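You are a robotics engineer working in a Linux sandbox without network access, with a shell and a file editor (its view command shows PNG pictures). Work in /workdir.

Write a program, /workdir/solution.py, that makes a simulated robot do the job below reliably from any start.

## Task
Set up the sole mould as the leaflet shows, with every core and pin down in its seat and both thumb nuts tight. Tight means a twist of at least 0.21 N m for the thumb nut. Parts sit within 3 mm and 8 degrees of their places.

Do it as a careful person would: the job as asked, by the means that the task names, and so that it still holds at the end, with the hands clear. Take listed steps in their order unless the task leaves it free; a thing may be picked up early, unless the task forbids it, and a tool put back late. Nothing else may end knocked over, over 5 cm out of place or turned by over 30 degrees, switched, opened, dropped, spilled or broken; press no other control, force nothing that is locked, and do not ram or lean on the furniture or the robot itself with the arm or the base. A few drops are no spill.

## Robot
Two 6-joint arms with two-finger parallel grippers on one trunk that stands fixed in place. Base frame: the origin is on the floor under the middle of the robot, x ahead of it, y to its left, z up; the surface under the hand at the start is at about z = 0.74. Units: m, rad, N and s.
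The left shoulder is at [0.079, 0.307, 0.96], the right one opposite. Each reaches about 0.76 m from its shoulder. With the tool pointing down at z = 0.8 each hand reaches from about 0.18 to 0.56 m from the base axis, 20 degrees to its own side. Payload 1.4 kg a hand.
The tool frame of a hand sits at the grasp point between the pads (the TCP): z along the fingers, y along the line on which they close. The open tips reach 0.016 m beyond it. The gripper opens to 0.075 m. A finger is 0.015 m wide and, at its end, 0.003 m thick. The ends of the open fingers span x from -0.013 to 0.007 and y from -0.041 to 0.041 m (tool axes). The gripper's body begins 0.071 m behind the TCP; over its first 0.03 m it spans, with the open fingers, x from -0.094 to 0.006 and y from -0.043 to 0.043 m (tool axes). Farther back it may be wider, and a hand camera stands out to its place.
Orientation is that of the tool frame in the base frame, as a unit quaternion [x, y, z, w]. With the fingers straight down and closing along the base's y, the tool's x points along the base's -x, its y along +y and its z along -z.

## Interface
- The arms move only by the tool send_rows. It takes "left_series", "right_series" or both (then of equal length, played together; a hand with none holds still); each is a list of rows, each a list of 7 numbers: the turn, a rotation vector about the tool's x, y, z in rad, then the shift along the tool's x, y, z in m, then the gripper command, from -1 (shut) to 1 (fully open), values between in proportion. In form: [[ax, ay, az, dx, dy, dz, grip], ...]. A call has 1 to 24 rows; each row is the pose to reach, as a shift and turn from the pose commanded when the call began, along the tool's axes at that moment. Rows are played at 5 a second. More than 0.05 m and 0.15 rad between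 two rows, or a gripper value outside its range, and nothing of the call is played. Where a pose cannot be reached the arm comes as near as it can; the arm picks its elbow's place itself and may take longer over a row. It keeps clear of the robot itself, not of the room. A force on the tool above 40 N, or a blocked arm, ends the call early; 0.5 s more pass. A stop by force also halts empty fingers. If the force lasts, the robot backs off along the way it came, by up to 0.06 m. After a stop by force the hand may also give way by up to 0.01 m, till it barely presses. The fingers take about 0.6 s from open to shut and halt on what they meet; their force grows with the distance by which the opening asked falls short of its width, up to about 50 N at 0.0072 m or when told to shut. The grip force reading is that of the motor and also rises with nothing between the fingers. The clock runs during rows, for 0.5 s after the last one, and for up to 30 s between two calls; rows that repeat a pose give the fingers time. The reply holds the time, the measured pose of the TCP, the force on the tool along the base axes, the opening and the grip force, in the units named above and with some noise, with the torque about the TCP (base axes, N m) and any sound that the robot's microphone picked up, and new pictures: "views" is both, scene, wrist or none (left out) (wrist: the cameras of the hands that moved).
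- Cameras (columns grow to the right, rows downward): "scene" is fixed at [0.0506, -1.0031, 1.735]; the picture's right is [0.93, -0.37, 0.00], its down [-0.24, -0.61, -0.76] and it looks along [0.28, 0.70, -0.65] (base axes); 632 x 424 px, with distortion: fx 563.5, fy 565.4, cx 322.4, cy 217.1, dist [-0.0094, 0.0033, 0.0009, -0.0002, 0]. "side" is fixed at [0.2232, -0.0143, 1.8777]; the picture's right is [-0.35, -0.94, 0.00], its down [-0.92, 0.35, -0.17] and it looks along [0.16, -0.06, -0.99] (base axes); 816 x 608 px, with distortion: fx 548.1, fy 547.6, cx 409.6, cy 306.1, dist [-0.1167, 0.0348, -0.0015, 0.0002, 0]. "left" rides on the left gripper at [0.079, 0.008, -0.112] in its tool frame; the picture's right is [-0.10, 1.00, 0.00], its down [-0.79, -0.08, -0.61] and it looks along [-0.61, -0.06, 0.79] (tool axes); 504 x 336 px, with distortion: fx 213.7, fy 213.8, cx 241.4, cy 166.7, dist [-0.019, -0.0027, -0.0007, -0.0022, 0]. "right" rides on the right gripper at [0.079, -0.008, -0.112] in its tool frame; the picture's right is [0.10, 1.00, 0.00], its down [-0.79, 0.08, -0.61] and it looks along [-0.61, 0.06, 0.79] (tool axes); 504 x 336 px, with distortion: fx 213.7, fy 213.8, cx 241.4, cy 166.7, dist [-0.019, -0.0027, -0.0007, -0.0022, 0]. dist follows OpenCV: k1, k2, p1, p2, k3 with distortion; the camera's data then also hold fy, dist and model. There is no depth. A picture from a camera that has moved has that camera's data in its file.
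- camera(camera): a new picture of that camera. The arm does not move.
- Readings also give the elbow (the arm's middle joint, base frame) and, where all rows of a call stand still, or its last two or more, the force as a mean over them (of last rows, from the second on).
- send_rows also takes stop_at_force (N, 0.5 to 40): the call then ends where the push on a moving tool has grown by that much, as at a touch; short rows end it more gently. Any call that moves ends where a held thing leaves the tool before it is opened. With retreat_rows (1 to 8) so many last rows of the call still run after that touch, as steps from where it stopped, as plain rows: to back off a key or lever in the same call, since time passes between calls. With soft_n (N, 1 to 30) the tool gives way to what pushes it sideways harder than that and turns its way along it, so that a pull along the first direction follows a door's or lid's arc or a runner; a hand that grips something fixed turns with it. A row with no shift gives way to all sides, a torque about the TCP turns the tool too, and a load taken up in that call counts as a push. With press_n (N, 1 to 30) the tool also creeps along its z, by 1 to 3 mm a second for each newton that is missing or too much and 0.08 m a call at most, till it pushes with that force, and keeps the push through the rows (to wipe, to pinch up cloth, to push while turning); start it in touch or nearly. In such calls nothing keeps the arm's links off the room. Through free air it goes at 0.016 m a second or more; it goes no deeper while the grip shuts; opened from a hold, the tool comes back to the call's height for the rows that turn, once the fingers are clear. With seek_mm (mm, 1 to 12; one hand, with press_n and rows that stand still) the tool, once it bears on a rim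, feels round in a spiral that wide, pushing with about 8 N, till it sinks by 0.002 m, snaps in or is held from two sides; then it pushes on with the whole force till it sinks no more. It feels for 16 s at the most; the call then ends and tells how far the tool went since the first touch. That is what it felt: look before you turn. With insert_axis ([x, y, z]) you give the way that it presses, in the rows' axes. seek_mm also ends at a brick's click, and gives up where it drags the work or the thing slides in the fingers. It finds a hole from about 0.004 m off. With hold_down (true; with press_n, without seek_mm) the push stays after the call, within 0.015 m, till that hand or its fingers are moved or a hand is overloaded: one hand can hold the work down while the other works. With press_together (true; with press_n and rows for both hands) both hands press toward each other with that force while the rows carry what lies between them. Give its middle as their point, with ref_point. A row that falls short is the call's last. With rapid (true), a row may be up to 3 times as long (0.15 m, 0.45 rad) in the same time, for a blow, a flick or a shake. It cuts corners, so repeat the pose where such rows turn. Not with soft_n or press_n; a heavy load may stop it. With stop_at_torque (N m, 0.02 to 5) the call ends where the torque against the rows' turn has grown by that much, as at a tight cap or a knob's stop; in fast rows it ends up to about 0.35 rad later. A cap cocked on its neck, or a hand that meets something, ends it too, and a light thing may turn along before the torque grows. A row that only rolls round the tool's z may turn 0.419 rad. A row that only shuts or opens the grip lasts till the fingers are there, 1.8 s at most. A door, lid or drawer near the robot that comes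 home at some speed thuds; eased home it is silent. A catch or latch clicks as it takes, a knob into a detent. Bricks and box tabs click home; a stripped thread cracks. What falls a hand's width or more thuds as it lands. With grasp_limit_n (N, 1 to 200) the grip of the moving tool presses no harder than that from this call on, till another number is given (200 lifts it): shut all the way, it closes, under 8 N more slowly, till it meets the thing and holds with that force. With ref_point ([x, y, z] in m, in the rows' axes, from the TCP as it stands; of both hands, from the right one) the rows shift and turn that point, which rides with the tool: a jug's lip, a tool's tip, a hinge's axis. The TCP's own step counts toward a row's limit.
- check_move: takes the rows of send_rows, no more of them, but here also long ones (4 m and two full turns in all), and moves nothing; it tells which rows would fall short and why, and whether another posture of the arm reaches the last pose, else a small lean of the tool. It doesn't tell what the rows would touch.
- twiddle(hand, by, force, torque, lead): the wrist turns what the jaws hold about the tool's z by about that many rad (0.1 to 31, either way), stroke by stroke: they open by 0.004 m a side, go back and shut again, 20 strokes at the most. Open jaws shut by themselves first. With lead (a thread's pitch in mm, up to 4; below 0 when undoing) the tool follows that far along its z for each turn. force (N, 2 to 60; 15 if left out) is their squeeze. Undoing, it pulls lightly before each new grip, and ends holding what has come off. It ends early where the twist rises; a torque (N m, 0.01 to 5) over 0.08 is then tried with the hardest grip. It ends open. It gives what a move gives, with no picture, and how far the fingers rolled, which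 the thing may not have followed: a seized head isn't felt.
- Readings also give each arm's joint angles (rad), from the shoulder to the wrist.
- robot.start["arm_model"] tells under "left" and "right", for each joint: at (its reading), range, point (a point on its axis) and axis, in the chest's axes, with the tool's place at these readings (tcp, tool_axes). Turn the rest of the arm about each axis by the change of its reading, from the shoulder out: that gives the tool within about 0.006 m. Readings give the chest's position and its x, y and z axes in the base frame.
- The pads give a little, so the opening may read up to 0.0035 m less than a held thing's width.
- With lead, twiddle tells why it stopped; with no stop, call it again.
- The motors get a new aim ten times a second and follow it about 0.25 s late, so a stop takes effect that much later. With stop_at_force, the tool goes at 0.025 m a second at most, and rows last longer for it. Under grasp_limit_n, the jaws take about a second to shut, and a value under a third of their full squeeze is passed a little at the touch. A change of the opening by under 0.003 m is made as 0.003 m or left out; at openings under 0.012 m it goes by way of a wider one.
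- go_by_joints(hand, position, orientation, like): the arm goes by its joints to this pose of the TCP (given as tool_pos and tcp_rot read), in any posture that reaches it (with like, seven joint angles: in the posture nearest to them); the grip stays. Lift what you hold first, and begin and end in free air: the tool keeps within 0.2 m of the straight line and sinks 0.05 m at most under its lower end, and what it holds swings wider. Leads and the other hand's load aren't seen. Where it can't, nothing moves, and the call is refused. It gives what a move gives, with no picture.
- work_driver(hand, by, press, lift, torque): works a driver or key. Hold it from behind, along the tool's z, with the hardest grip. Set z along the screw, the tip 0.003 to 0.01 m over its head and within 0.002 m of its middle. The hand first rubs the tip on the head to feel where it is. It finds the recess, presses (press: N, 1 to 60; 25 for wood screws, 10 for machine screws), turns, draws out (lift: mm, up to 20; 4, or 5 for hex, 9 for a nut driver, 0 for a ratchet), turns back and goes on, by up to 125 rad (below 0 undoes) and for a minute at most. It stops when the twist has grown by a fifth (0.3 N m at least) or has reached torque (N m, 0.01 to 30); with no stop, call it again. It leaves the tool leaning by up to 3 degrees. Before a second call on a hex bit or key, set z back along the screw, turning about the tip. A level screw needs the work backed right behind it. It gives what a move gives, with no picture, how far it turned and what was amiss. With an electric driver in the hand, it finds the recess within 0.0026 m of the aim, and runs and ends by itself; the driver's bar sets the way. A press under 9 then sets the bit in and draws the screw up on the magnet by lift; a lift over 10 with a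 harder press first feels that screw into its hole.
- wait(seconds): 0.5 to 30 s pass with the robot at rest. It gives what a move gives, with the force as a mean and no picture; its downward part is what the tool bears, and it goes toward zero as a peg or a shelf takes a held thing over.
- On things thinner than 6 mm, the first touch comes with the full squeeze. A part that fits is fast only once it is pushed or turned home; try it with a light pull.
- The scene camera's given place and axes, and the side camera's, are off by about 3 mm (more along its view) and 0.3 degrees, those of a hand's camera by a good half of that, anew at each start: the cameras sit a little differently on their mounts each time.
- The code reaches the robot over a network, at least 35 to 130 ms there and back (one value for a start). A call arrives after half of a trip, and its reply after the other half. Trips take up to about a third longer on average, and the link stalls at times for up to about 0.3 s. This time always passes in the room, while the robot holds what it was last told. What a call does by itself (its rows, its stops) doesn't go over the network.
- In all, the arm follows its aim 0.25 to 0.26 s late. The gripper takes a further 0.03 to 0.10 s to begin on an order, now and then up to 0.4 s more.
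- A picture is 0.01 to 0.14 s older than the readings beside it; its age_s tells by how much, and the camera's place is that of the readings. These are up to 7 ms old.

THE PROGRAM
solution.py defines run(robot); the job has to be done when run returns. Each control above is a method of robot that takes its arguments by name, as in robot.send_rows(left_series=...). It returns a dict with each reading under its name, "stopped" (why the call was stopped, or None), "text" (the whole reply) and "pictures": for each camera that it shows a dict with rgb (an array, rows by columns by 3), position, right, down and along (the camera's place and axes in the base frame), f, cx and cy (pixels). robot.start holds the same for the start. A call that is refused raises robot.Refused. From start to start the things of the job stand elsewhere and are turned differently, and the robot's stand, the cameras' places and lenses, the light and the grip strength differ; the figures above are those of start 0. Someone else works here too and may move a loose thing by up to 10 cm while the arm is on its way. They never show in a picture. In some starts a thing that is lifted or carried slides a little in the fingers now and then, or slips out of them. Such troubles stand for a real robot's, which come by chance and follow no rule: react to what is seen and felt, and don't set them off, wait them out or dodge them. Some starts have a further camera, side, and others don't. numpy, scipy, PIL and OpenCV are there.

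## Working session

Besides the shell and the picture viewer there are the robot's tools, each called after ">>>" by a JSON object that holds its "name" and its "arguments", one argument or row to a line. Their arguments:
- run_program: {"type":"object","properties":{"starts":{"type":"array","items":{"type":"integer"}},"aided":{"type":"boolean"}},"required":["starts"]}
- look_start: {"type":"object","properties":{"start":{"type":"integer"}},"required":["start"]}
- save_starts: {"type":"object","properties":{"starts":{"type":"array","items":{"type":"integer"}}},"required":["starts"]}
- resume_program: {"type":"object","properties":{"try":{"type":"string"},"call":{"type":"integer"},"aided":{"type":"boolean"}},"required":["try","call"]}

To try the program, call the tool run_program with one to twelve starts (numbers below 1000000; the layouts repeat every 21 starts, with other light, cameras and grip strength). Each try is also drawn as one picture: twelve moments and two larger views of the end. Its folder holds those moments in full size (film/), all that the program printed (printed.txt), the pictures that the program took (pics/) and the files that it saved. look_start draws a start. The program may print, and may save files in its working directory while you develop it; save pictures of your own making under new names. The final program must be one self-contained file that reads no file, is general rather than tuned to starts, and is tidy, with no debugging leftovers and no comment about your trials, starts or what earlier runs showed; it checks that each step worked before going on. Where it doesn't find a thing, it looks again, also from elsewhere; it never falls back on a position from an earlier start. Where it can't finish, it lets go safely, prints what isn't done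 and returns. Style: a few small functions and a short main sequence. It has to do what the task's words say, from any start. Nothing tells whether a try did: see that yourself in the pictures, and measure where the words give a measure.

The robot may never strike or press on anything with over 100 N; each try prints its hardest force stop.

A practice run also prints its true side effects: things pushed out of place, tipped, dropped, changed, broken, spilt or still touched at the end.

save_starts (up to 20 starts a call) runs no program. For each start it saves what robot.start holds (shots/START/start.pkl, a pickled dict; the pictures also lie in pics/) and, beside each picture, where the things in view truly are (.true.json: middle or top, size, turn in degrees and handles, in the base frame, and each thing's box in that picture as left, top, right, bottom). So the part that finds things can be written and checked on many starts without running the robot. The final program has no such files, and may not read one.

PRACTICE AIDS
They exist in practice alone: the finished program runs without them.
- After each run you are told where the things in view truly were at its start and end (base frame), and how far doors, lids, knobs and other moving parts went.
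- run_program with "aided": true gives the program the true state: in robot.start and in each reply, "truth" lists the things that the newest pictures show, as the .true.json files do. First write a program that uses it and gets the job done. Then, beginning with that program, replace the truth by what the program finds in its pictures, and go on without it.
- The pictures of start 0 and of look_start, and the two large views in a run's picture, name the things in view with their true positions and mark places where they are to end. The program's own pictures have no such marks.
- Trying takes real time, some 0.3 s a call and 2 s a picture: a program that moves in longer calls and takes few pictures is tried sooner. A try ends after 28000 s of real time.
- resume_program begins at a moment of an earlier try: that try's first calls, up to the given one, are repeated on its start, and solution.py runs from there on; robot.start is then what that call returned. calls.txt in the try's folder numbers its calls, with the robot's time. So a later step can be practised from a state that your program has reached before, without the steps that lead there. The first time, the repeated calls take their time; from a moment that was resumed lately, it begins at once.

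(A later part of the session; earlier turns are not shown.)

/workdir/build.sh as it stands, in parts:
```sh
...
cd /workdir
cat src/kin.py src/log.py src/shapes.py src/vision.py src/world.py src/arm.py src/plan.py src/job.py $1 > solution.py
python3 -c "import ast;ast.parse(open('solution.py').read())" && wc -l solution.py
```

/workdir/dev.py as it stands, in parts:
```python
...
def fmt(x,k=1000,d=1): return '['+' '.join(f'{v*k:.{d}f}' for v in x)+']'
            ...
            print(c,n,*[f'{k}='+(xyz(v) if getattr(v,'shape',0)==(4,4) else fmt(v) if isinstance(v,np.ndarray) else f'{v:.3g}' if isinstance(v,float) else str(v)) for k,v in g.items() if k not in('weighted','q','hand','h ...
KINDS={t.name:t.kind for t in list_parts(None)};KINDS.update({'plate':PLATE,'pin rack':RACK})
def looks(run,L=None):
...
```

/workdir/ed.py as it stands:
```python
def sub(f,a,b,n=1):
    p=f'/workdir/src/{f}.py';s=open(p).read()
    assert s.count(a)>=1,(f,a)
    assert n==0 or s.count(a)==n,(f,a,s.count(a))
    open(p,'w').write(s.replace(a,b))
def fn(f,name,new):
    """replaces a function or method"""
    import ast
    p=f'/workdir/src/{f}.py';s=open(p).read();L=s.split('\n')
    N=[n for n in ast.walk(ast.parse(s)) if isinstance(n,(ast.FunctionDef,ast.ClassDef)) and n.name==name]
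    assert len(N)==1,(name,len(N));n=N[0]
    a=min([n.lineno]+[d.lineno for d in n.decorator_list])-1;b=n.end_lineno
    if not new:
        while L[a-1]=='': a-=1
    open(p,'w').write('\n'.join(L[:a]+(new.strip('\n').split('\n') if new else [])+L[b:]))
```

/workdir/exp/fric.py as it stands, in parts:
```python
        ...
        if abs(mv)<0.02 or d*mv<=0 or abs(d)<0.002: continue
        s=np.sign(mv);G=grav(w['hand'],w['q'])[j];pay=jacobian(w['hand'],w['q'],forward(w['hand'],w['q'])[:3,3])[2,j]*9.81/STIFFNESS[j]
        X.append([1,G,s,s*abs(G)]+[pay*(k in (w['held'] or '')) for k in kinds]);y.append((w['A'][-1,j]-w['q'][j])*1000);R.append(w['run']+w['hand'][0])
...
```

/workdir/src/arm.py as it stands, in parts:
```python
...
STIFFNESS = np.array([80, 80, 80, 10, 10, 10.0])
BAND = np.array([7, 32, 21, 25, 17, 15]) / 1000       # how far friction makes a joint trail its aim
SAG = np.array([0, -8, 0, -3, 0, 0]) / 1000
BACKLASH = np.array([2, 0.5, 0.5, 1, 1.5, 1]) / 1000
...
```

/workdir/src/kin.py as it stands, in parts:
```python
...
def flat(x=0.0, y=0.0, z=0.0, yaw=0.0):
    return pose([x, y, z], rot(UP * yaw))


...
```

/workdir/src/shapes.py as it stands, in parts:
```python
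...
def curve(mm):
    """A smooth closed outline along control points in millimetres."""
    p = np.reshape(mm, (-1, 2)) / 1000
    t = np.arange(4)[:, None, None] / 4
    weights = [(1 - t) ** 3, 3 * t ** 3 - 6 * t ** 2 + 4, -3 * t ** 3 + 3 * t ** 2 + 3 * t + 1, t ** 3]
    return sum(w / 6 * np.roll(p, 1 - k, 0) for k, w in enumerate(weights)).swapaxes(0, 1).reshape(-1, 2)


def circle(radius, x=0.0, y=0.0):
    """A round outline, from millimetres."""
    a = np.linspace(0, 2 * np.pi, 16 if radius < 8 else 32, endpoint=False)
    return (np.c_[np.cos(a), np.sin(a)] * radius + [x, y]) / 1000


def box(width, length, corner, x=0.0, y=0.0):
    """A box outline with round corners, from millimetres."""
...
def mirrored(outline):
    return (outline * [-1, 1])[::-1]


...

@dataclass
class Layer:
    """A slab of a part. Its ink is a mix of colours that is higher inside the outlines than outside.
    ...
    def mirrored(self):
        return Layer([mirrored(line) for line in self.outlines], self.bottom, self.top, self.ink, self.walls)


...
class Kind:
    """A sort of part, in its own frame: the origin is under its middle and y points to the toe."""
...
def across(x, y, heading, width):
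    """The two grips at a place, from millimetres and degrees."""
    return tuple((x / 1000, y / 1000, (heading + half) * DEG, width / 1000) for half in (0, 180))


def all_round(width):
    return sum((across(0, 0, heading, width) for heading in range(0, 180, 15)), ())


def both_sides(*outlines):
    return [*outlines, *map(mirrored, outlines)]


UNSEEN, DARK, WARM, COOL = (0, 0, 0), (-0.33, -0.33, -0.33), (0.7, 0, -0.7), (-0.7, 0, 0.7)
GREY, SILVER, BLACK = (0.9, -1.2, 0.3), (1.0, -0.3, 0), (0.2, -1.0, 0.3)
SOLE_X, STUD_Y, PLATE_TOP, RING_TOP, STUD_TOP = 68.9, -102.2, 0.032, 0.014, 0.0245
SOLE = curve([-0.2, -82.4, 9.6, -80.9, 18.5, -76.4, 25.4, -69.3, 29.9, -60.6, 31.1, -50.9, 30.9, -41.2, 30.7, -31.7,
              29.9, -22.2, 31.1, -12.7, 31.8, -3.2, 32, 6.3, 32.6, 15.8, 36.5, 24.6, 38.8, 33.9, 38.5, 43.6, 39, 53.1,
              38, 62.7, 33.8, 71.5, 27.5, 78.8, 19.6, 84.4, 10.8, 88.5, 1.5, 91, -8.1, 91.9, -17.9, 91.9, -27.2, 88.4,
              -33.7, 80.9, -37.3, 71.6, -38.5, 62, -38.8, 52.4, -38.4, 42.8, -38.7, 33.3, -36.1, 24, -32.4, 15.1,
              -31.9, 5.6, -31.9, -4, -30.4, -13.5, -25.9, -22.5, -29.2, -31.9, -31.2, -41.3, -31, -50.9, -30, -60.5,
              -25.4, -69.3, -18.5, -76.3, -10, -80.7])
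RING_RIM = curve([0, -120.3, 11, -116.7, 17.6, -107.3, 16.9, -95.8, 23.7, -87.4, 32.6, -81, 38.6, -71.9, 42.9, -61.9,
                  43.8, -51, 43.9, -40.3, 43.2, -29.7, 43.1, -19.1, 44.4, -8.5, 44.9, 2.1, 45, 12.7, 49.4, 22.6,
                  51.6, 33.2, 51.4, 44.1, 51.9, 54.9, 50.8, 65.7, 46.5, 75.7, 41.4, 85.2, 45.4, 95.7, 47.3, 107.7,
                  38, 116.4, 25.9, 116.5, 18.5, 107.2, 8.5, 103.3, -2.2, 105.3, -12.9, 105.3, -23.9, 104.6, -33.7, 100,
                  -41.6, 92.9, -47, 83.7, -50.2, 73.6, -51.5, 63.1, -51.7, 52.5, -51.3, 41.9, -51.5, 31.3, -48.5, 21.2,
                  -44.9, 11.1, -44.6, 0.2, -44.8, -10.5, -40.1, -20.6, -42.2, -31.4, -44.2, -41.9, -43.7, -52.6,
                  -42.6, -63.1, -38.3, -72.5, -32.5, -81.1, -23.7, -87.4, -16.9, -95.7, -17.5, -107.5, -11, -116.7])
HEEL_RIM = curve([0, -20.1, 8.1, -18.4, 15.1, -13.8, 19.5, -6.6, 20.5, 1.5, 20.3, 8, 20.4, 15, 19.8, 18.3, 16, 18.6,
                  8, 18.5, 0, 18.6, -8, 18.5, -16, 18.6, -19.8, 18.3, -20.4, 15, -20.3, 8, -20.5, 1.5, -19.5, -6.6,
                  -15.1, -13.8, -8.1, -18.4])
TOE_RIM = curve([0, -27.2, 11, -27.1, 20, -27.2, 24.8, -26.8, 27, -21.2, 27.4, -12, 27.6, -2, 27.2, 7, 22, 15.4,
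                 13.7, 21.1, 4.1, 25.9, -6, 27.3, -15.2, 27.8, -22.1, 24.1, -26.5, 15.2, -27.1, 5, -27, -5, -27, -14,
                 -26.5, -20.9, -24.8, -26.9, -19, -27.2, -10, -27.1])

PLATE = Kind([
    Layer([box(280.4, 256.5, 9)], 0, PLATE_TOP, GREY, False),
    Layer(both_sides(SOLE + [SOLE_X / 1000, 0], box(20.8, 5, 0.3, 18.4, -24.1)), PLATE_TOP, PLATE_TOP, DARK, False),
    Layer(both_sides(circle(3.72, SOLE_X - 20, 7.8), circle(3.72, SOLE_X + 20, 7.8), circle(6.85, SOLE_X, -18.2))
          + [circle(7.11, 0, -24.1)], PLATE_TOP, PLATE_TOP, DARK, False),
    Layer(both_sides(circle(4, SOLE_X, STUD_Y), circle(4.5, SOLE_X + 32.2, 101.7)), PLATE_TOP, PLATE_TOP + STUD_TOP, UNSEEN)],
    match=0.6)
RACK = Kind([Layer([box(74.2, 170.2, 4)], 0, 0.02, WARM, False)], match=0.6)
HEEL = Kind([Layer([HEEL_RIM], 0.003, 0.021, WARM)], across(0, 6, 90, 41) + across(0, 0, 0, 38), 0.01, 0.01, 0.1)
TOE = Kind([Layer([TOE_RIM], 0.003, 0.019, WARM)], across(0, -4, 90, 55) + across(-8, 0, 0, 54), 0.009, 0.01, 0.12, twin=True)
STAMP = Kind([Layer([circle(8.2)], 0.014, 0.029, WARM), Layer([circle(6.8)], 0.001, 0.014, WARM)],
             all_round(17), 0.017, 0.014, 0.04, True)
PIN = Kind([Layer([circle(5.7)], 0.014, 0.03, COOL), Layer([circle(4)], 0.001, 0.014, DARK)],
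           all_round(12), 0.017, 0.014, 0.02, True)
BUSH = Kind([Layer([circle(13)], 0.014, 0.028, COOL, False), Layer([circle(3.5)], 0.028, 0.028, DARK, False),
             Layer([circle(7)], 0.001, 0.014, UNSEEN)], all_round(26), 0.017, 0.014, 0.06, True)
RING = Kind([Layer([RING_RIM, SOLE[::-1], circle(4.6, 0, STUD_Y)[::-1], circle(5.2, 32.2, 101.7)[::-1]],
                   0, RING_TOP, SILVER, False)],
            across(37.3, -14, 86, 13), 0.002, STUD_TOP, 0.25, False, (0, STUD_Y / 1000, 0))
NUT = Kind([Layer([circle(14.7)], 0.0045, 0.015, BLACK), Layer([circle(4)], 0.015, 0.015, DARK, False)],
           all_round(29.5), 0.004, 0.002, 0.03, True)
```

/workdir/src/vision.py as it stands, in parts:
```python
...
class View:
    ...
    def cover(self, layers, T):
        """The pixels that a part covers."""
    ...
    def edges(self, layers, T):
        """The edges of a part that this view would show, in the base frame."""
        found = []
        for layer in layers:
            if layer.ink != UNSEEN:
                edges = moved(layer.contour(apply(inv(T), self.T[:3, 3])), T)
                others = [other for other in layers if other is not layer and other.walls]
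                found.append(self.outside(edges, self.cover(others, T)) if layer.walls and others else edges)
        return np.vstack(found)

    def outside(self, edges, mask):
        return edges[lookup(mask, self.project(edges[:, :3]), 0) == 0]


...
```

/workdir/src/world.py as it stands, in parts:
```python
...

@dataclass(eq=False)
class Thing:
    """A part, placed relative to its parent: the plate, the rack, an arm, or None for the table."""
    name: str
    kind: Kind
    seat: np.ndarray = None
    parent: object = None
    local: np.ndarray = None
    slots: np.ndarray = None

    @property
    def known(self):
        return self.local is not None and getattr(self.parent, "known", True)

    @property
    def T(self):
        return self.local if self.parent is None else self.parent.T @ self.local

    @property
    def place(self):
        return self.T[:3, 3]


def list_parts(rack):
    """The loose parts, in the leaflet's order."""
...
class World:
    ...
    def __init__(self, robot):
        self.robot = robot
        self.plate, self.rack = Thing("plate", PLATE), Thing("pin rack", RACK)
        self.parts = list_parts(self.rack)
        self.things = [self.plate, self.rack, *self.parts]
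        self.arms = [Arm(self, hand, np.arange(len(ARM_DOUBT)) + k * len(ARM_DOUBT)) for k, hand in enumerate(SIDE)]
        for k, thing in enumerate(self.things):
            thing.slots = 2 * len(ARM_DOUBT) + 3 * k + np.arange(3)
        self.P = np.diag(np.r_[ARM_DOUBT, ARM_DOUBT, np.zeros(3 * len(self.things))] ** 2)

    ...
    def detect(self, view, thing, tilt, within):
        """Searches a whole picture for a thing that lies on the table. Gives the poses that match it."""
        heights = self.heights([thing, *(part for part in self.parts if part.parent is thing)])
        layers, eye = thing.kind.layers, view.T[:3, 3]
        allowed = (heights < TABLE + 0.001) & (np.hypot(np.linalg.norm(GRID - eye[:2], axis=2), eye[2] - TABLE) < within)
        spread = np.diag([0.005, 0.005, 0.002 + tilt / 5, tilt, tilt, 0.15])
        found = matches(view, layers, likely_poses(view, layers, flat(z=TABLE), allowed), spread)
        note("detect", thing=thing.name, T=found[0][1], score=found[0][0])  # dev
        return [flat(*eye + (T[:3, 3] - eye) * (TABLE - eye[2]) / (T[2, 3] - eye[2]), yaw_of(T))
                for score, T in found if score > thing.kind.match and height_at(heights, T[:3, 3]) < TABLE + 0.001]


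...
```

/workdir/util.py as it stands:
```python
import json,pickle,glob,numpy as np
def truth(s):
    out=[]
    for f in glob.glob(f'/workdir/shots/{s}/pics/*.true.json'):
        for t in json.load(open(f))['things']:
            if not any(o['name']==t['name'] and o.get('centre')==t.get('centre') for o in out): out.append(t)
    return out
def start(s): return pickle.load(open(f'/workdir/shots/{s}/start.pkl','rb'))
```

View /workdir/v/a.png

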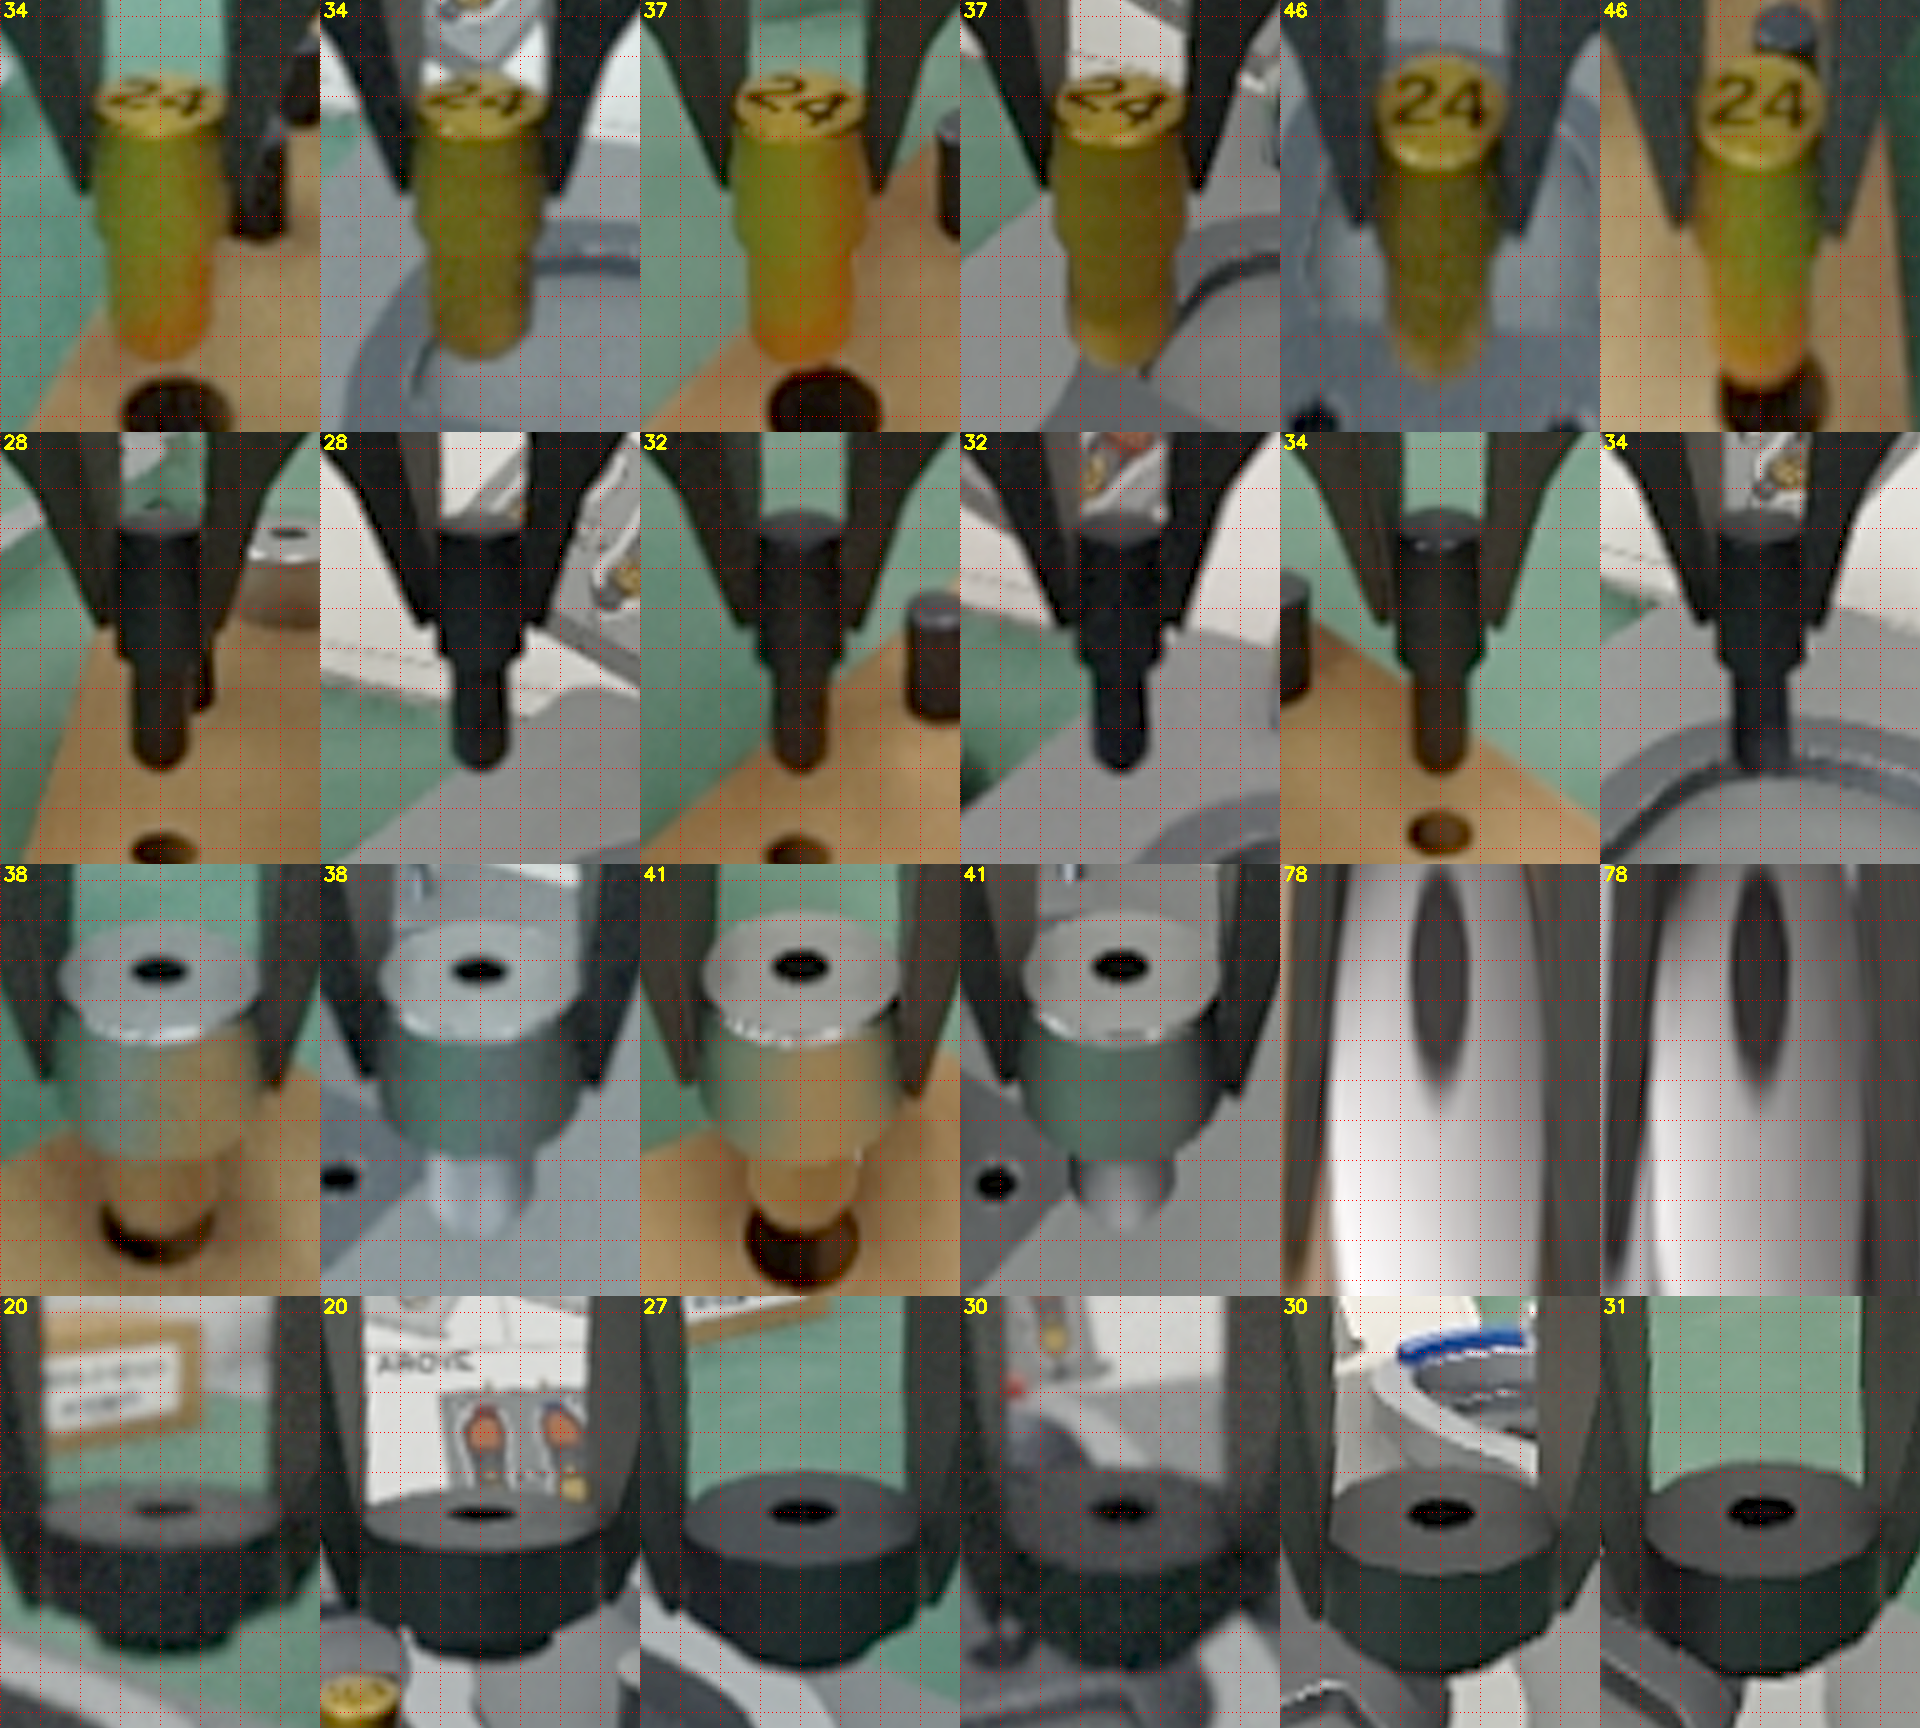

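View /workdir/v/b.png

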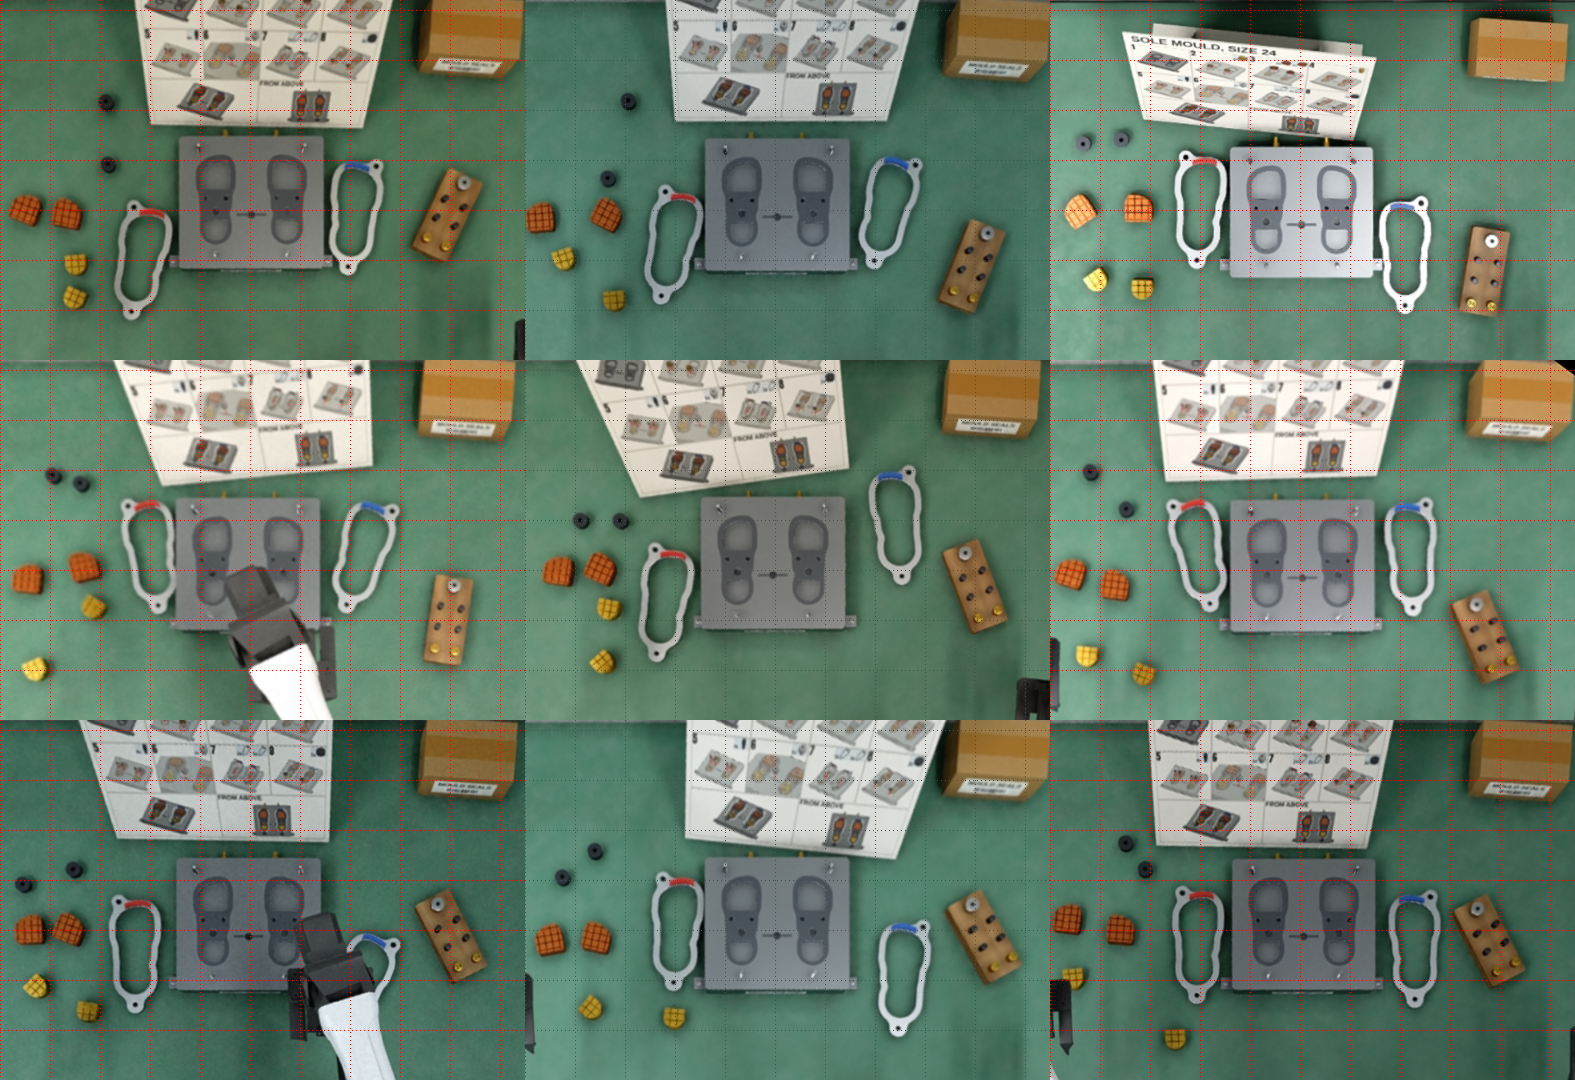

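```bash
cd /workdir; cp -r src old/src2; python3 - <<'E'
from ed import *
import re,textwrap,numpy as np
s=open('src/shapes.py').read()
for name,k in (('RING_RIM',0.9967),('HEEL_RIM',0.985),('TOE_RIM',0.984)):
    m=re.search(name+r' = curve\(\[(.*?)\]\)',s,re.S);v=(np.array(eval('['+m.group(1)+']'))*k).round(1)
    pairs=[f'{a:g},~{b:g},' for a,b in v.reshape(-1,2)+0.0]
    head=name+' = curve(['
    s=s.replace(m.group(0),textwrap.fill(' '.join(pairs)[:-1]+'])',120,initial_indent=head,subsequent_indent=' '*len(head),break_on_hyphens=False).replace('~',' '))
s=s[:s.index('PLATE = Kind([')]+'''PLATE = Kind([
    Layer([box(280.4, 256.5, 9)], 0, PLATE_TOP, GREY, False),
    Layer(both_sides(SOLE + [SOLE_X / 1000, 0], box(20.8, 5, 0.3, 18.4, -24.1)), 0.0324, 0.0324, DARK, False),
    Layer(both_sides(circle(3.72, SOLE_X - 20, 7.8), circle(3.72, SOLE_X + 20, 7.8), circle(6.85, SOLE_X, -18.2))
          + [circle(7.11, 0, -24.1)], PLATE_TOP, PLATE_TOP, DARK, False),
    Layer(both_sides(circle(4, SOLE_X, STUD_Y), circle(4.5, SOLE_X + 32.2, 101.7)), PLATE_TOP, PLATE_TOP + STUD_TOP, UNSEEN)],
    match=0.6)
RACK = Kind([
    Layer([box(74.3, 170.4, 4)], 0, 0.02, WARM, False),
    Layer(both_sides(circle(6.9, 20, -62), circle(3.8, 20, -18), circle(3.8, 20, 22)) + [circle(7.1, 0, 64)], 0.02, 0.02, DARK, False)],
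    match=0.6)
HEEL = Kind([Layer([HEEL_RIM], 0.002, 0.021, WARM)], across(0, 6, 90, 41) + across(0, 0, 0, 38), 0.01, 0.0065, 0.06)
TOE = Kind([Layer([TOE_RIM], 0.002, 0.019, WARM)], across(0, -4, 90, 55) + across(-8, 0, 0, 54), 0.009, 0.0065, 0.1, twin=True)
STAMP = Kind([Layer([circle(8.2)], 0.0145, 0.029, WARM), Layer([circle(6.5)], 0.002, 0.0145, WARM)],
             all_round(17), 0.017, 0.014, 0.045, True)
PIN = Kind([Layer([circle(5.65)], 0.0145, 0.03, SOOT), Layer([circle(3.5)], 0.0015, 0.0145, DARK)],
           all_round(12), 0.017, 0.014, 0.02, True)
BUSH = Kind([Layer([circle(13)], 0.028, 0.028, COOL, False), Layer([circle(3.5)], 0.028, 0.028, DARK, False),
             Layer([circle(13)], 0.014, 0.028, UNSEEN), Layer([circle(6.8)], 0.002, 0.014, UNSEEN)],
            all_round(26), 0.017, 0.014, 0.08, True)
RING = Kind([Layer([RING_RIM, SOLE[::-1], circle(4.6, 0, STUD_Y)[::-1], circle(5.2, 32.2, 101.7)[::-1]],
                   0, RING_TOP, SILVER, False)],
            across(37.3, -14, 86, 13), 0.0025, STUD_TOP, 0.27, False, (0, STUD_Y / 1000, 0))
NUT = Kind([Layer([circle(14.4)], 0.004, 0.015, BLACK), Layer([circle(8.5)], 0, 0.004, BLACK),
            Layer([circle(4)], 0.015, 0.015, DARK, False)], all_round(29.5), 0.004, 0.005, 0.045, True)
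'''
s=s.replace('0.032, 0.014, 0.0245','0.032, 0.012, 0.0245').replace("GREY, SILVER, BLACK = (0.9, -1.2, 0.3), (1.0, -0.3, 0), (0.2, -1.0, 0.3)","GREY, SILVER, BLACK, SOOT = (0.9, -1.2, 0.3), (1.0, -0.3, 0), (0.2, -1.0, 0.3), (-0.9, -0.1, 0.3)")
s=s.replace('''        return Layer([mirrored(line) for line in self.outlines], self.bottom, self.top, self.ink, self.walls)
''','''        return replace(self, outlines=[mirrored(line) for line in self.outlines])

    def shifted(self, by):
        return replace(self, outlines=[line + by[:2] for line in self.outlines], bottom=self.bottom + by[2], top=self.top + by[2])
''').replace('@dataclass\nclass Kind','@dataclass(eq=False)\nclass Kind')
open('src/shapes.py','w').write(s)
sub('vision','''                others = [other for other in layers if other is not layer and other.walls]
                found.append(self.outside(edges, self.cover(others, T)) if layer.walls and others else edges)''',
'''                others = [other for other in layers if other is not layer and other.walls and (layer.walls or other.top > layer.top)]
                found.append(self.outside(edges, self.cover(others, T)) if others else edges)''')
fn('world','Thing','''
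@dataclass(eq=False)
class Thing:
    """A part or its seat, placed relative to a parent: the plate, the rack, an arm, or None for the table."""
    name: str
    kind: Kind
    parent: object = None
    local: np.ndarray = None
    hole: object = None         # its seat in the rack
    slots: np.ndarray = None    # its unknowns in the filter

    @property
    def known(self):
        return self.local is not None and getattr(self.parent, "known", True)

    @property
    def T(self):
        return self.local if self.parent is None else self.parent.T @ self.local

    @property
    def place(self):
        return self.T[:3, 3]
''')
fn('world','list_parts','''
def list_seats(plate, rack):
    """The seats on the plate, in the leaflet's order."""
    def seat(name, kind, x, y, sunk, racked=None):
        hole = racked and Thing(name, kind, rack, flat(*np.divide(racked, 1000), 0.006))
        return Thing(name, kind, plate, flat(x / 1000, y / 1000, PLATE_TOP - sunk), hole)

    def handed(kind, side):
        return kind if side > 0 else kind.mirrored()

    sides = (("left", -1), ("right", 1))
    return [
        *(seat(f"{name} heel core", HEEL, s * SOLE_X, -53.7, HEEL.depth) for name, s in sides),
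        *(seat(f"{name} toe core", handed(TOE, s), s * SOLE_X, 53, TOE.depth) for name, s in sides),
        *(seat(f"{name} size stamp", STAMP, s * SOLE_X, -18.2, STAMP.depth, (20 * s, -62)) for name, s in sides),
        *(seat(f"{which} strap pin of the {name} sole", PIN, s * SOLE_X + 20 * k, 7.8, PIN.depth, (20 * k, 2 + 20 * s))
          for (name, s), (which, k) in product(sides, sides)),
        seat("sprue bush", BUSH, 0, -24.1, BUSH.depth, (0, 64)),
        *(seat(f"{name} ring", handed(RING, s), s * SOLE_X, 0, 0) for name, s in sides),
        *(seat(f"{name} thumb nut", NUT, s * SOLE_X, STUD_Y, NUT.depth - STUD_TOP) for name, s in sides)]
''')
sub('world','''        self.parts = list_parts(self.rack)
''','''        self.seats = list_seats(self.plate, self.rack)
        self.parts = [replace(seat.hole, hole=seat.hole) if seat.hole else Thing(seat.name, seat.kind) for seat in self.seats]
''')
sub('world','''        heights = self.heights([thing, *(part for part in self.parts if part.parent is thing)])
        layers, eye = thing.kind.layers, view.T[:3, 3]
''','''        members = [part for part in self.parts if part.parent is thing]
        heights, eye = self.heights([thing, *members]), view.T[:3, 3]
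        layers = thing.kind.layers + [layer.shifted(part.local[:3, 3]) for part in members for layer in part.kind.layers]
''')
sub('arm','''BAND = np.array([7, 32, 21, 25, 17, 15]) / 1000       # how far friction makes a joint trail its aim
SAG = np.array([0, -8, 0, -3, 0, 0]) / 1000''','''BAND = np.array([8.5, 12, 18, 20, 18, 14]) / 1000     # how far friction makes a joint trail its aim
BAND_PER_REACH = np.array([0, 0.045, 0, 0, 0, 0])
SAG = np.array([0, -4.5, -4, -1, 0, 0]) / 1000''')
E
sed -i 's/KINDS={t.name:t.kind for t in list_parts(None)}/KINDS={t.name:t.kind for t in list_seats(None,None)}/' dev.py
(echo "RUNS=['009_start4','009_start6','009_start12']"; sed -e "s/G=grav(w\['hand'\],w\['q'\])\[j\]/G=np.linalg.norm(forward(w['hand'],w['q'])[:2,3]-LINKS[0,:2]*[1,SIDE[w['hand']]])/" exp/fric.py; cat <<'E'
for j in (1,3):
  for g in nud:
    if g['dq'][j] and abs(g['got'][j]-g['dq'][j])>0.012: print(j+1,g['run'][4:],g['held'],fmt(g['q'],1,2),fmt(g['dq'],1000,0),fmt(g['got'],1000,0),fmt(g['extra'],1000,0))
E
) | python3 - | cut -c1-170 | awk 'NR<13 || NR>24' | head -90
```

```text
J 1 253 off,G,band,bandG [-0.91  1.32 10.12 -3.38] mass [0. 0. 0. 0. 0. 0. 0.] G range 0.3 0.6 res [-2.9 -1.   0.1  1.1  2.8]
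     {'start12l': 0.1, 'start12r': 0.5, '_start4l': -0.5, '_start4r': -0.8, '_start6l': -0.0, '_start6r': -0.1}
J 2 401 off,G,band,bandG [ 0.05 -8.97 13.76 39.36] mass [  0.   0.  89.  25. 174. 234.  45.] G range 0.3 0.6 res [-15.8  -2.8  -0.2   3.    7.8]
     {'start12l': 2.3, 'start12r': -0.1, '_start4l': 0.3, '_start4r': -0.6, '_start6l': -1.5, '_start6r': -1.0}
J 3 486 off,G,band,bandG [ -3.82  -0.63  24.6  -13.75] mass [  0.   0. -40. -22. -37. 362. 102.] G range 0.3 0.6 res [-28.8  -5.5  -0.    4.8  16.5]
     {'start12l': 2.0, 'start12r': -1.0, '_start4l': -2.2, '_start4r': 1.7, '_start6l': -1.7, '_start6r': 1.0}
J 4 487 off,G,band,bandG [-4.61  7.39 21.36 -2.55] mass [  0.   0.   1.  44.  79. 315.  50.] G range 0.3 0.6 res [-12.5  -4.4  -0.1   4.4  12.2]
     {'start12l': -0.8, 'start12r': 2.7, '_start4l': 3.7, '_start4r': -1.1, '_start6l': -0.0, '_start6r': -1.7}
J 5 203 off,G,band,bandG [-2.26  6.31 16.84  3.43] mass [   0.    0.   43.   34. -910.  308.   18.] G range 0.3 0.6 res [-5.  -2.4 -0.   2.2  6. ]
     {'start12l': 3.0, 'start12r': -2.8, '_start4l': 1.7, '_start4r': 1.7, '_start6l': 0.0, '_start6r': -0.9}
J 6 265 off,G,band,bandG [-1.42  1.83 13.86  0.28] mass [    0.     0.   324.   -32.   365.  1002. -1187.] G range 0.3 0.6 res [-4.7 -2.   0.1  2.1  4.8]
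     {'start12l': 0.1, 'start12r': 0.9, '_start4l': -1.7, '_start4r': 0.3, '_start6l': -2.1, '_start6r': 1.0}
2 start4 left size stamp [0.58 1.18 -0.92 0.76 -0.03 -0.02] [0 18 0 13 0 -2] [0 42 -37 23 1 -3] [0 8 0 -10 0 0]
2 start4 left strap pin of the right sole [0.20 1.39 -1.22 1.30 0.34 1.69] [0 -10 0 10 -2 10] [0 -67 74 -38 -1 13] [0 0 0 0 0 0]
2 start4 left strap pin of the right sole [0.19 1.35 -1.19 1.28 0.34 1.71] [0 23 0 14 0 0] [2 -11 -19 -7 1 3] [0 6 0 10 -0 -0]
2 start4 left strap pin of the right sole [0.19 1.45 -1.33 1.38 0.35 1.71] [0 -5 0 -11 -2 0] [1 -43 85 -52 -2 2] [0 8 0 -10 -4 -0]
2 start4 left strap pin of the right sole [0.19 1.45 -1.33 1.37 0.35 1.71] [0 -11 0 0 0 30] [1 -30 57 -23 1 27] [0 18 0 0 -0 -10]
2 start4 left strap pin of the right sole [0.19 1.45 -1.33 1.39 0.35 1.72] [0 -4 0 -20 0 -4] [1 -36 74 -41 2 -4] [0 28 0 0 -0 -5]
2 start4 left strap pin of the right sole [0.19 1.45 -1.33 1.38 0.35 1.71] [0 -5 0 -15 -2 0] [-1 -50 113 -51 7 0] [0 38 0 10 -4 -0]
2 start4 left strap pin of the right sole [0.19 1.45 -1.33 1.39 0.36 1.71] [0 -10 0 -24 -3 -5] [1 -26 45 -20 -10 -6] [0 48 0 20 -14 -4]
2 start4 left strap pin of the right sole [0.19 1.45 -1.33 1.39 0.35 1.70] [0 -5 0 -26 6 0] [3 -41 130 -101 10 2] [0 58 0 12 -6 -0]
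2 start4 right strap pin of the right sole [0.12 1.35 -1.23 1.35 0.33 1.59] [0 28 0 17 3 5] [-1 -23 94 -27 1 8] [0 0 0 0 0 0]
2 start4 right strap pin of the right sole [0.12 1.45 -1.33 1.42 0.33 1.60] [0 -16 0 -7 0 0] [3 -68 138 -65 3 0] [0 0 0 0 0 0]
2 start4 right strap pin of the right sole [0.12 1.44 -1.33 1.43 0.35 1.59] [0 -10 0 -14 -5 4] [-1 -46 104 -42 -5 4] [0 20 0 20 -2 -4]
2 start4 right strap pin of the right sole [0.11 1.45 -1.33 1.44 0.35 1.59] [0 -15 0 -24 0 4] [-1 -59 104 -41 4 4] [0 30 0 30 -0 -4]
2 start4 left ring [-0.47 1.15 -0.88 0.94 0.18 -0.54] [0 -7 0 0 0 -3] [2 -22 5 -6 0 -3] [0 -5 0 -0 -0 0]
2 start4 left ring [-0.46 1.13 -0.87 0.93 0.18 -0.54] [0 14 0 0 -7 6] [0 -0 2 -0 -8 11] [0 0 0 -0 -1 0]
2 start12 right strap pin of the right sole [0.11 1.38 -1.19 1.34 0.36 1.71] [0 -11 0 0 0 6] [-1 -42 11 -25 -0 7] [0 0 0 0 -0 -1]
2 start12 right strap pin of the right sole [0.10 1.38 -1.27 1.36 0.36 1.72] [0 28 0 24 0 -6] [1 -9 102 -27 0 -7] [0 0 0 10 -0 3]
2 start12 right strap pin of the right sole [0.10 1.39 -1.21 1.35 0.36 1.71] [0 -12 0 0 0 8] [1 -26 49 -26 -0 10] [0 10 0 0 -0 -2]
2 start12 right strap pin of the right sole [0.11 1.38 -1.20 1.34 0.36 1.72] [0 -14 0 0 0 -15] [1 -39 20 -21 -1 -13] [0 20 0 0 -0 3]
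2 start12 right strap pin of the right sole [0.11 1.39 -1.29 1.37 0.36 1.71] [0 24 0 17 0 2] [1 -34 82 -20 -0 1] [0 10 0 20 -0 -5]
2 start12 right strap pin of the right sole [0.11 1.41 -1.31 1.37 0.35 1.74] [0 10 0 29 14 -17] [-0 -14 31 17 17 -14] [0 0 0 0 0 0]
2 start12 right strap pin of the right sole [0.11 1.43 -1.33 1.41 0.37 1.72] [0 10 0 0 -6 21] [-2 -31 62 -25 10 23] [0 10 0 0 0 0]
2 start12 right strap pin of the right sole [0.10 1.42 -1.33 1.42 0.38 1.75] [0 14 0 0 -9 -9] [-2 -25 99 -43 -8 -14] [0 20 0 0 -10 -5]
2 start12 right strap pin of the right sole [0.10 1.45 -1.33 1.42 0.37 1.73] [0 -9 0 -10 3 -13] [0 -50 79 -44 3 -9] [0 0 0 0 -7 3]
2 start12 right strap pin of the right sole [0.10 1.43 -1.33 1.42 0.37 1.72] [0 7 0 0 0 14] [-5 -49 81 -40 16 15] [0 30 0 0 -0 -2]
2 start12 right strap pin of the right sole [0.11 1.45 -1.33 1.42 0.35 1.76] [0 -10 0 -10 0 -23] [-2 -44 89 -50 6 -19] [0 10 0 10 -0 -2]
2 start12 right strap pin of the right sole [0.11 1.45 -1.33 1.42 0.36 1.74] [0 -11 0 -8 -3 -7] [-1 -70 139 -64 8 -8] [0 20 0 20 -12 -8]
2 start12 right strap pin of the right sole [0.11 1.43 -1.33 1.43 0.35 1.72] [0 9 0 -19 10 9] [-7 -48 105 -51 21 4] [0 40 0 40 -7 -4]
2 start12 None [-0.06 1.25 -0.73 0.37 0.01 -0.05] [0 10 0 6 8 -5] [-3 -6 33 -11 9 -7] [0 0 0 0 0 0]
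4 start4 left size stamp [0.58 1.22 -0.95 0.78 -0.03 -0.03] [0 -5 0 16 0 0] [-1 -12 14 4 2 0] [0 0 0 -20 0 0]
4 start4 left strap pin of the left sole [0.59 1.13 -0.73 0.49 -0.05 -0.03] [0 9 0 -4 0 6] [0 -1 4 -18 -0 8] [0 0 0 0 0 0]
4 start4 left strap pin of the right sole [0.20 1.39 -1.22 1.30 0.34 1.69] [0 -10 0 10 -2 10] [0 -67 74 -38 -1 13] [0 0 0 0 0 0]
4 start4 left strap pin of the right sole [0.19 1.35 -1.19 1.28 0.34 1.71] [0 23 0 14 0 0] [2 -11 -19 -7 1 3] [0 6 0 10 -0 -0]
4 start4 left strap pin of the right sole [0.19 1.45 -1.33 1.38 0.35 1.71] [0 -5 0 -11 -2 0] [1 -43 85 -52 -2 2] [0 8 0 -10 -4 -0]
4 start4 left strap pin of the right sole [0.19 1.45 -1.33 1.39 0.35 1.72] [0 -4 0 -20 0 -4] [1 -36 74 -41 2 -4] [0 28 0 0 -0 -5]
4 start4 left strap pin of the right sole [0.19 1.45 -1.33 1.38 0.35 1.71] [0 -5 0 -15 -2 0] [-1 -50 113 -51 7 0] [0 38 0 10 -4 -0]
4 start4 left strap pin of the right sole [0.19 1.45 -1.33 1.39 0.35 1.70] [0 -5 0 -26 6 0] [3 -41 130 -101 10 2] [0 58 0 12 -6 -0]
4 start4 right strap pin of the right sole [0.12 1.35 -1.23 1.35 0.33 1.59] [0 28 0 17 3 5] [-1 -23 94 -27 1 8] [0 0 0 0 0 0]
4 start4 right strap pin of the right sole [0.12 1.45 -1.33 1.42 0.33 1.60] [0 -16 0 -7 0 0] [3 -68 138 -65 3 0] [0 0 0 0 0 0]
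4 start4 right strap pin of the right sole [0.12 1.44 -1.33 1.43 0.35 1.59] [0 -10 0 -14 -5 4] [-1 -46 104 -42 -5 4] [0 20 0 20 -2 -4]
4 start4 right strap pin of the right sole [0.11 1.45 -1.33 1.44 0.35 1.59] [0 -15 0 -24 0 4] [-1 -59 104 -41 4 4] [0 30 0 30 -0 -4]
4 start4 right strap pin of the right sole [0.11 1.43 -1.33 1.43 0.35 1.60] [0 0 0 -18 0 -5] [1 -62 128 -62 4 -5] [0 0 0 40 -0 2]
4 start4 None [-0.21 0.74 0.19 0.26 0.04 -0.16] [-4 7 0 -24 6 -2] [-2 -3 -0 2 7 3] [0 0 0 0 0 0]
4 start4 None [-0.21 0.74 0.19 0.26 0.05 -0.16] [0 7 0 -24 -3 -4] [1 4 1 -38 -0 -7] [-0 10 0 -10 0 -7]
4 start4 None [-0.21 0.74 0.18 0.23 0.05 -0.16] [0 0 0 18 -3 4] [0 -0 0 0 -0 5] [-0 0 0 0 -6 0]
4 start4 None [-0.21 0.74 0.19 0.23 0.05 -0.16] [0 0 0 18 -2 0] [-2 -2 2 1 1 0] [-0 0 0 10 -12 -0]
4 start4 None [-0.21 0.74 0.19 0.23 0.04 -0.16] [0 0 0 16 0 -2] [1 -2 1 1 2 -4] [-0 0 0 20 -0 -3]
4 start4 None [-0.21 0.74 0.19 0.23 0.05 -0.16] [0 0 0 16 -3 4] [0 -2 1 1 -0 3] [-0 0 0 30 -16 -1]
4 start4 None [0.06 1.25 -0.80 0.57 -0.01 -0.02] [-5 0 0 -20 -4 0] [-7 0 13 -43 1 -0] [0 0 0 0 0 0]
4 start4 None [0.06 1.26 -0.79 0.53 -0.02 -0.02] [6 0 -16 29 0 0] [4 -2 -1 16 -3 2] [0 0 0 0 -0 0]
4 start4 right thumb nut [-0.78 1.05 -0.65 0.62 -0.03 -0.03] [0 -8 0 -6 0 -3] [5 -18 29 -23 -3 -6] [0 0 0 0 0 0]
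4 start6 left strap pin of the right sole [0.36 1.13 -0.78 0.82 -0.04 0.15] [0 -4 0 -4 0 -5] [-1 -7 5 -18 0 -4] [0 0 0 0 0 0]
4 start6 None [-0.20 1.17 -0.75 0.73 -0.06 0.13] [-4 0 17 -8 0 0] [-1 -1 23 -20 2 1] [0 0 0 0 0 0]
4 start6 None [-0.02 1.30 -0.80 0.41 0.06 -0.06] [0 0 -12 12 -4 -3] [-0 -3 5 -2 -1 -2] [0 0 0 0 2 0]
4 start12 left strap pin of the right sole [0.52 1.23 -0.93 1.14 -0.30 -1.80] [0 5 0 14 23 -11] [-1 1 36 -15 24 -12] [0 0 0 0 0 0]
4 start12 right strap pin of the right sole [0.11 1.37 -1.19 1.32 0.36 1.69] [0 0 0 20 -2 19] [-0 -16 44 -6 -2 20] [0 0 0 0 -2 0]
4 start12 right strap pin of the right sole [0.10 1.38 -1.27 1.36 0.36 1.72] [0 28 0 24 0 -6] [1 -9 102 -27 0 -7] [0 0 0 10 -0 3]
4 start12 right strap pin of the right sole [0.11 1.39 -1.29 1.37 0.36 1.71] [0 24 0 17 0 2] [1 -34 82 -20 -0 1] [0 10 0 20 -0 -5]
4 start12 right strap pin of the right sole [0.11 1.41 -1.31 1.37 0.35 1.74] [0 10 0 29 14 -17] [-0 -14 31 17 17 -14] [0 0 0 0 0 0]
4 start12 right strap pin of the right sole [0.10 1.45 -1.33 1.42 0.37 1.73] [0 -9 0 -10 3 -13] [0 -50 79 -44 3 -9] [0 0 0 0 -7 3]
4 start12 right strap pin of the right sole [0.11 1.45 -1.33 1.42 0.35 1.76] [0 -10 0 -10 0 -23] [-2 -44 89 -50 6 -19] [0 10 0 10 -0 -2]
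4 start12 right strap pin of the right sole [0.11 1.45 -1.33 1.42 0.36 1.74] [0 -11 0 -8 -3 -7] [-1 -70 139 -64 8 -8] [0 20 0 20 -12 -8]
4 start12 right strap pin of the right sole [0.11 1.44 -1.33 1.42 0.37 1.73] [0 0 0 -10 -10 -9] [0 -59 98 -45 -19 -13] [0 0 0 30 -22 -6]
4 start12 right strap pin of the right sole [0.11 1.43 -1.33 1.43 0.35 1.72] [0 9 0 -19 10 9] [-7 -48 105 -51 21 4] [0 40 0 40 -7 -4]
4 start12 left ring [-0.46 1.13 -0.84 0.92 0.19 -0.51] [0 6 0 -7 -5 0] [1 -5 37 -34 -7 -2] [0 0 0 0 0 0]
4 start12 left ring [-0.46 1.05 -0.68 0.81 0.18 -0.51] [0 4 0 -19 0 0] [1 -6 21 -32 0 -0] [0 10 0 38 0 0]
4 start12 None [-0.06 1.25 -0.73 0.37 0.01 -0.05] [0 10 0 6 8 -5] [-3 -6 33 -11 9 -7] [0 0 0 0 0 0]
4 start12 None [-0.07 1.25 -0.70 0.36 0.02 -0.06] [0 0 0 -12 0 3] [-0 -1 9 -33 1 6] [0 0 0 0 0 0]
4 start12 right thumb nut [-0.77 0.90 -0.26 0.23 -0.02 -0.02] [0 7 0 -27 0 1] [1 -1 11 -41 -1 2] [0 0 0 21 0 2]
```

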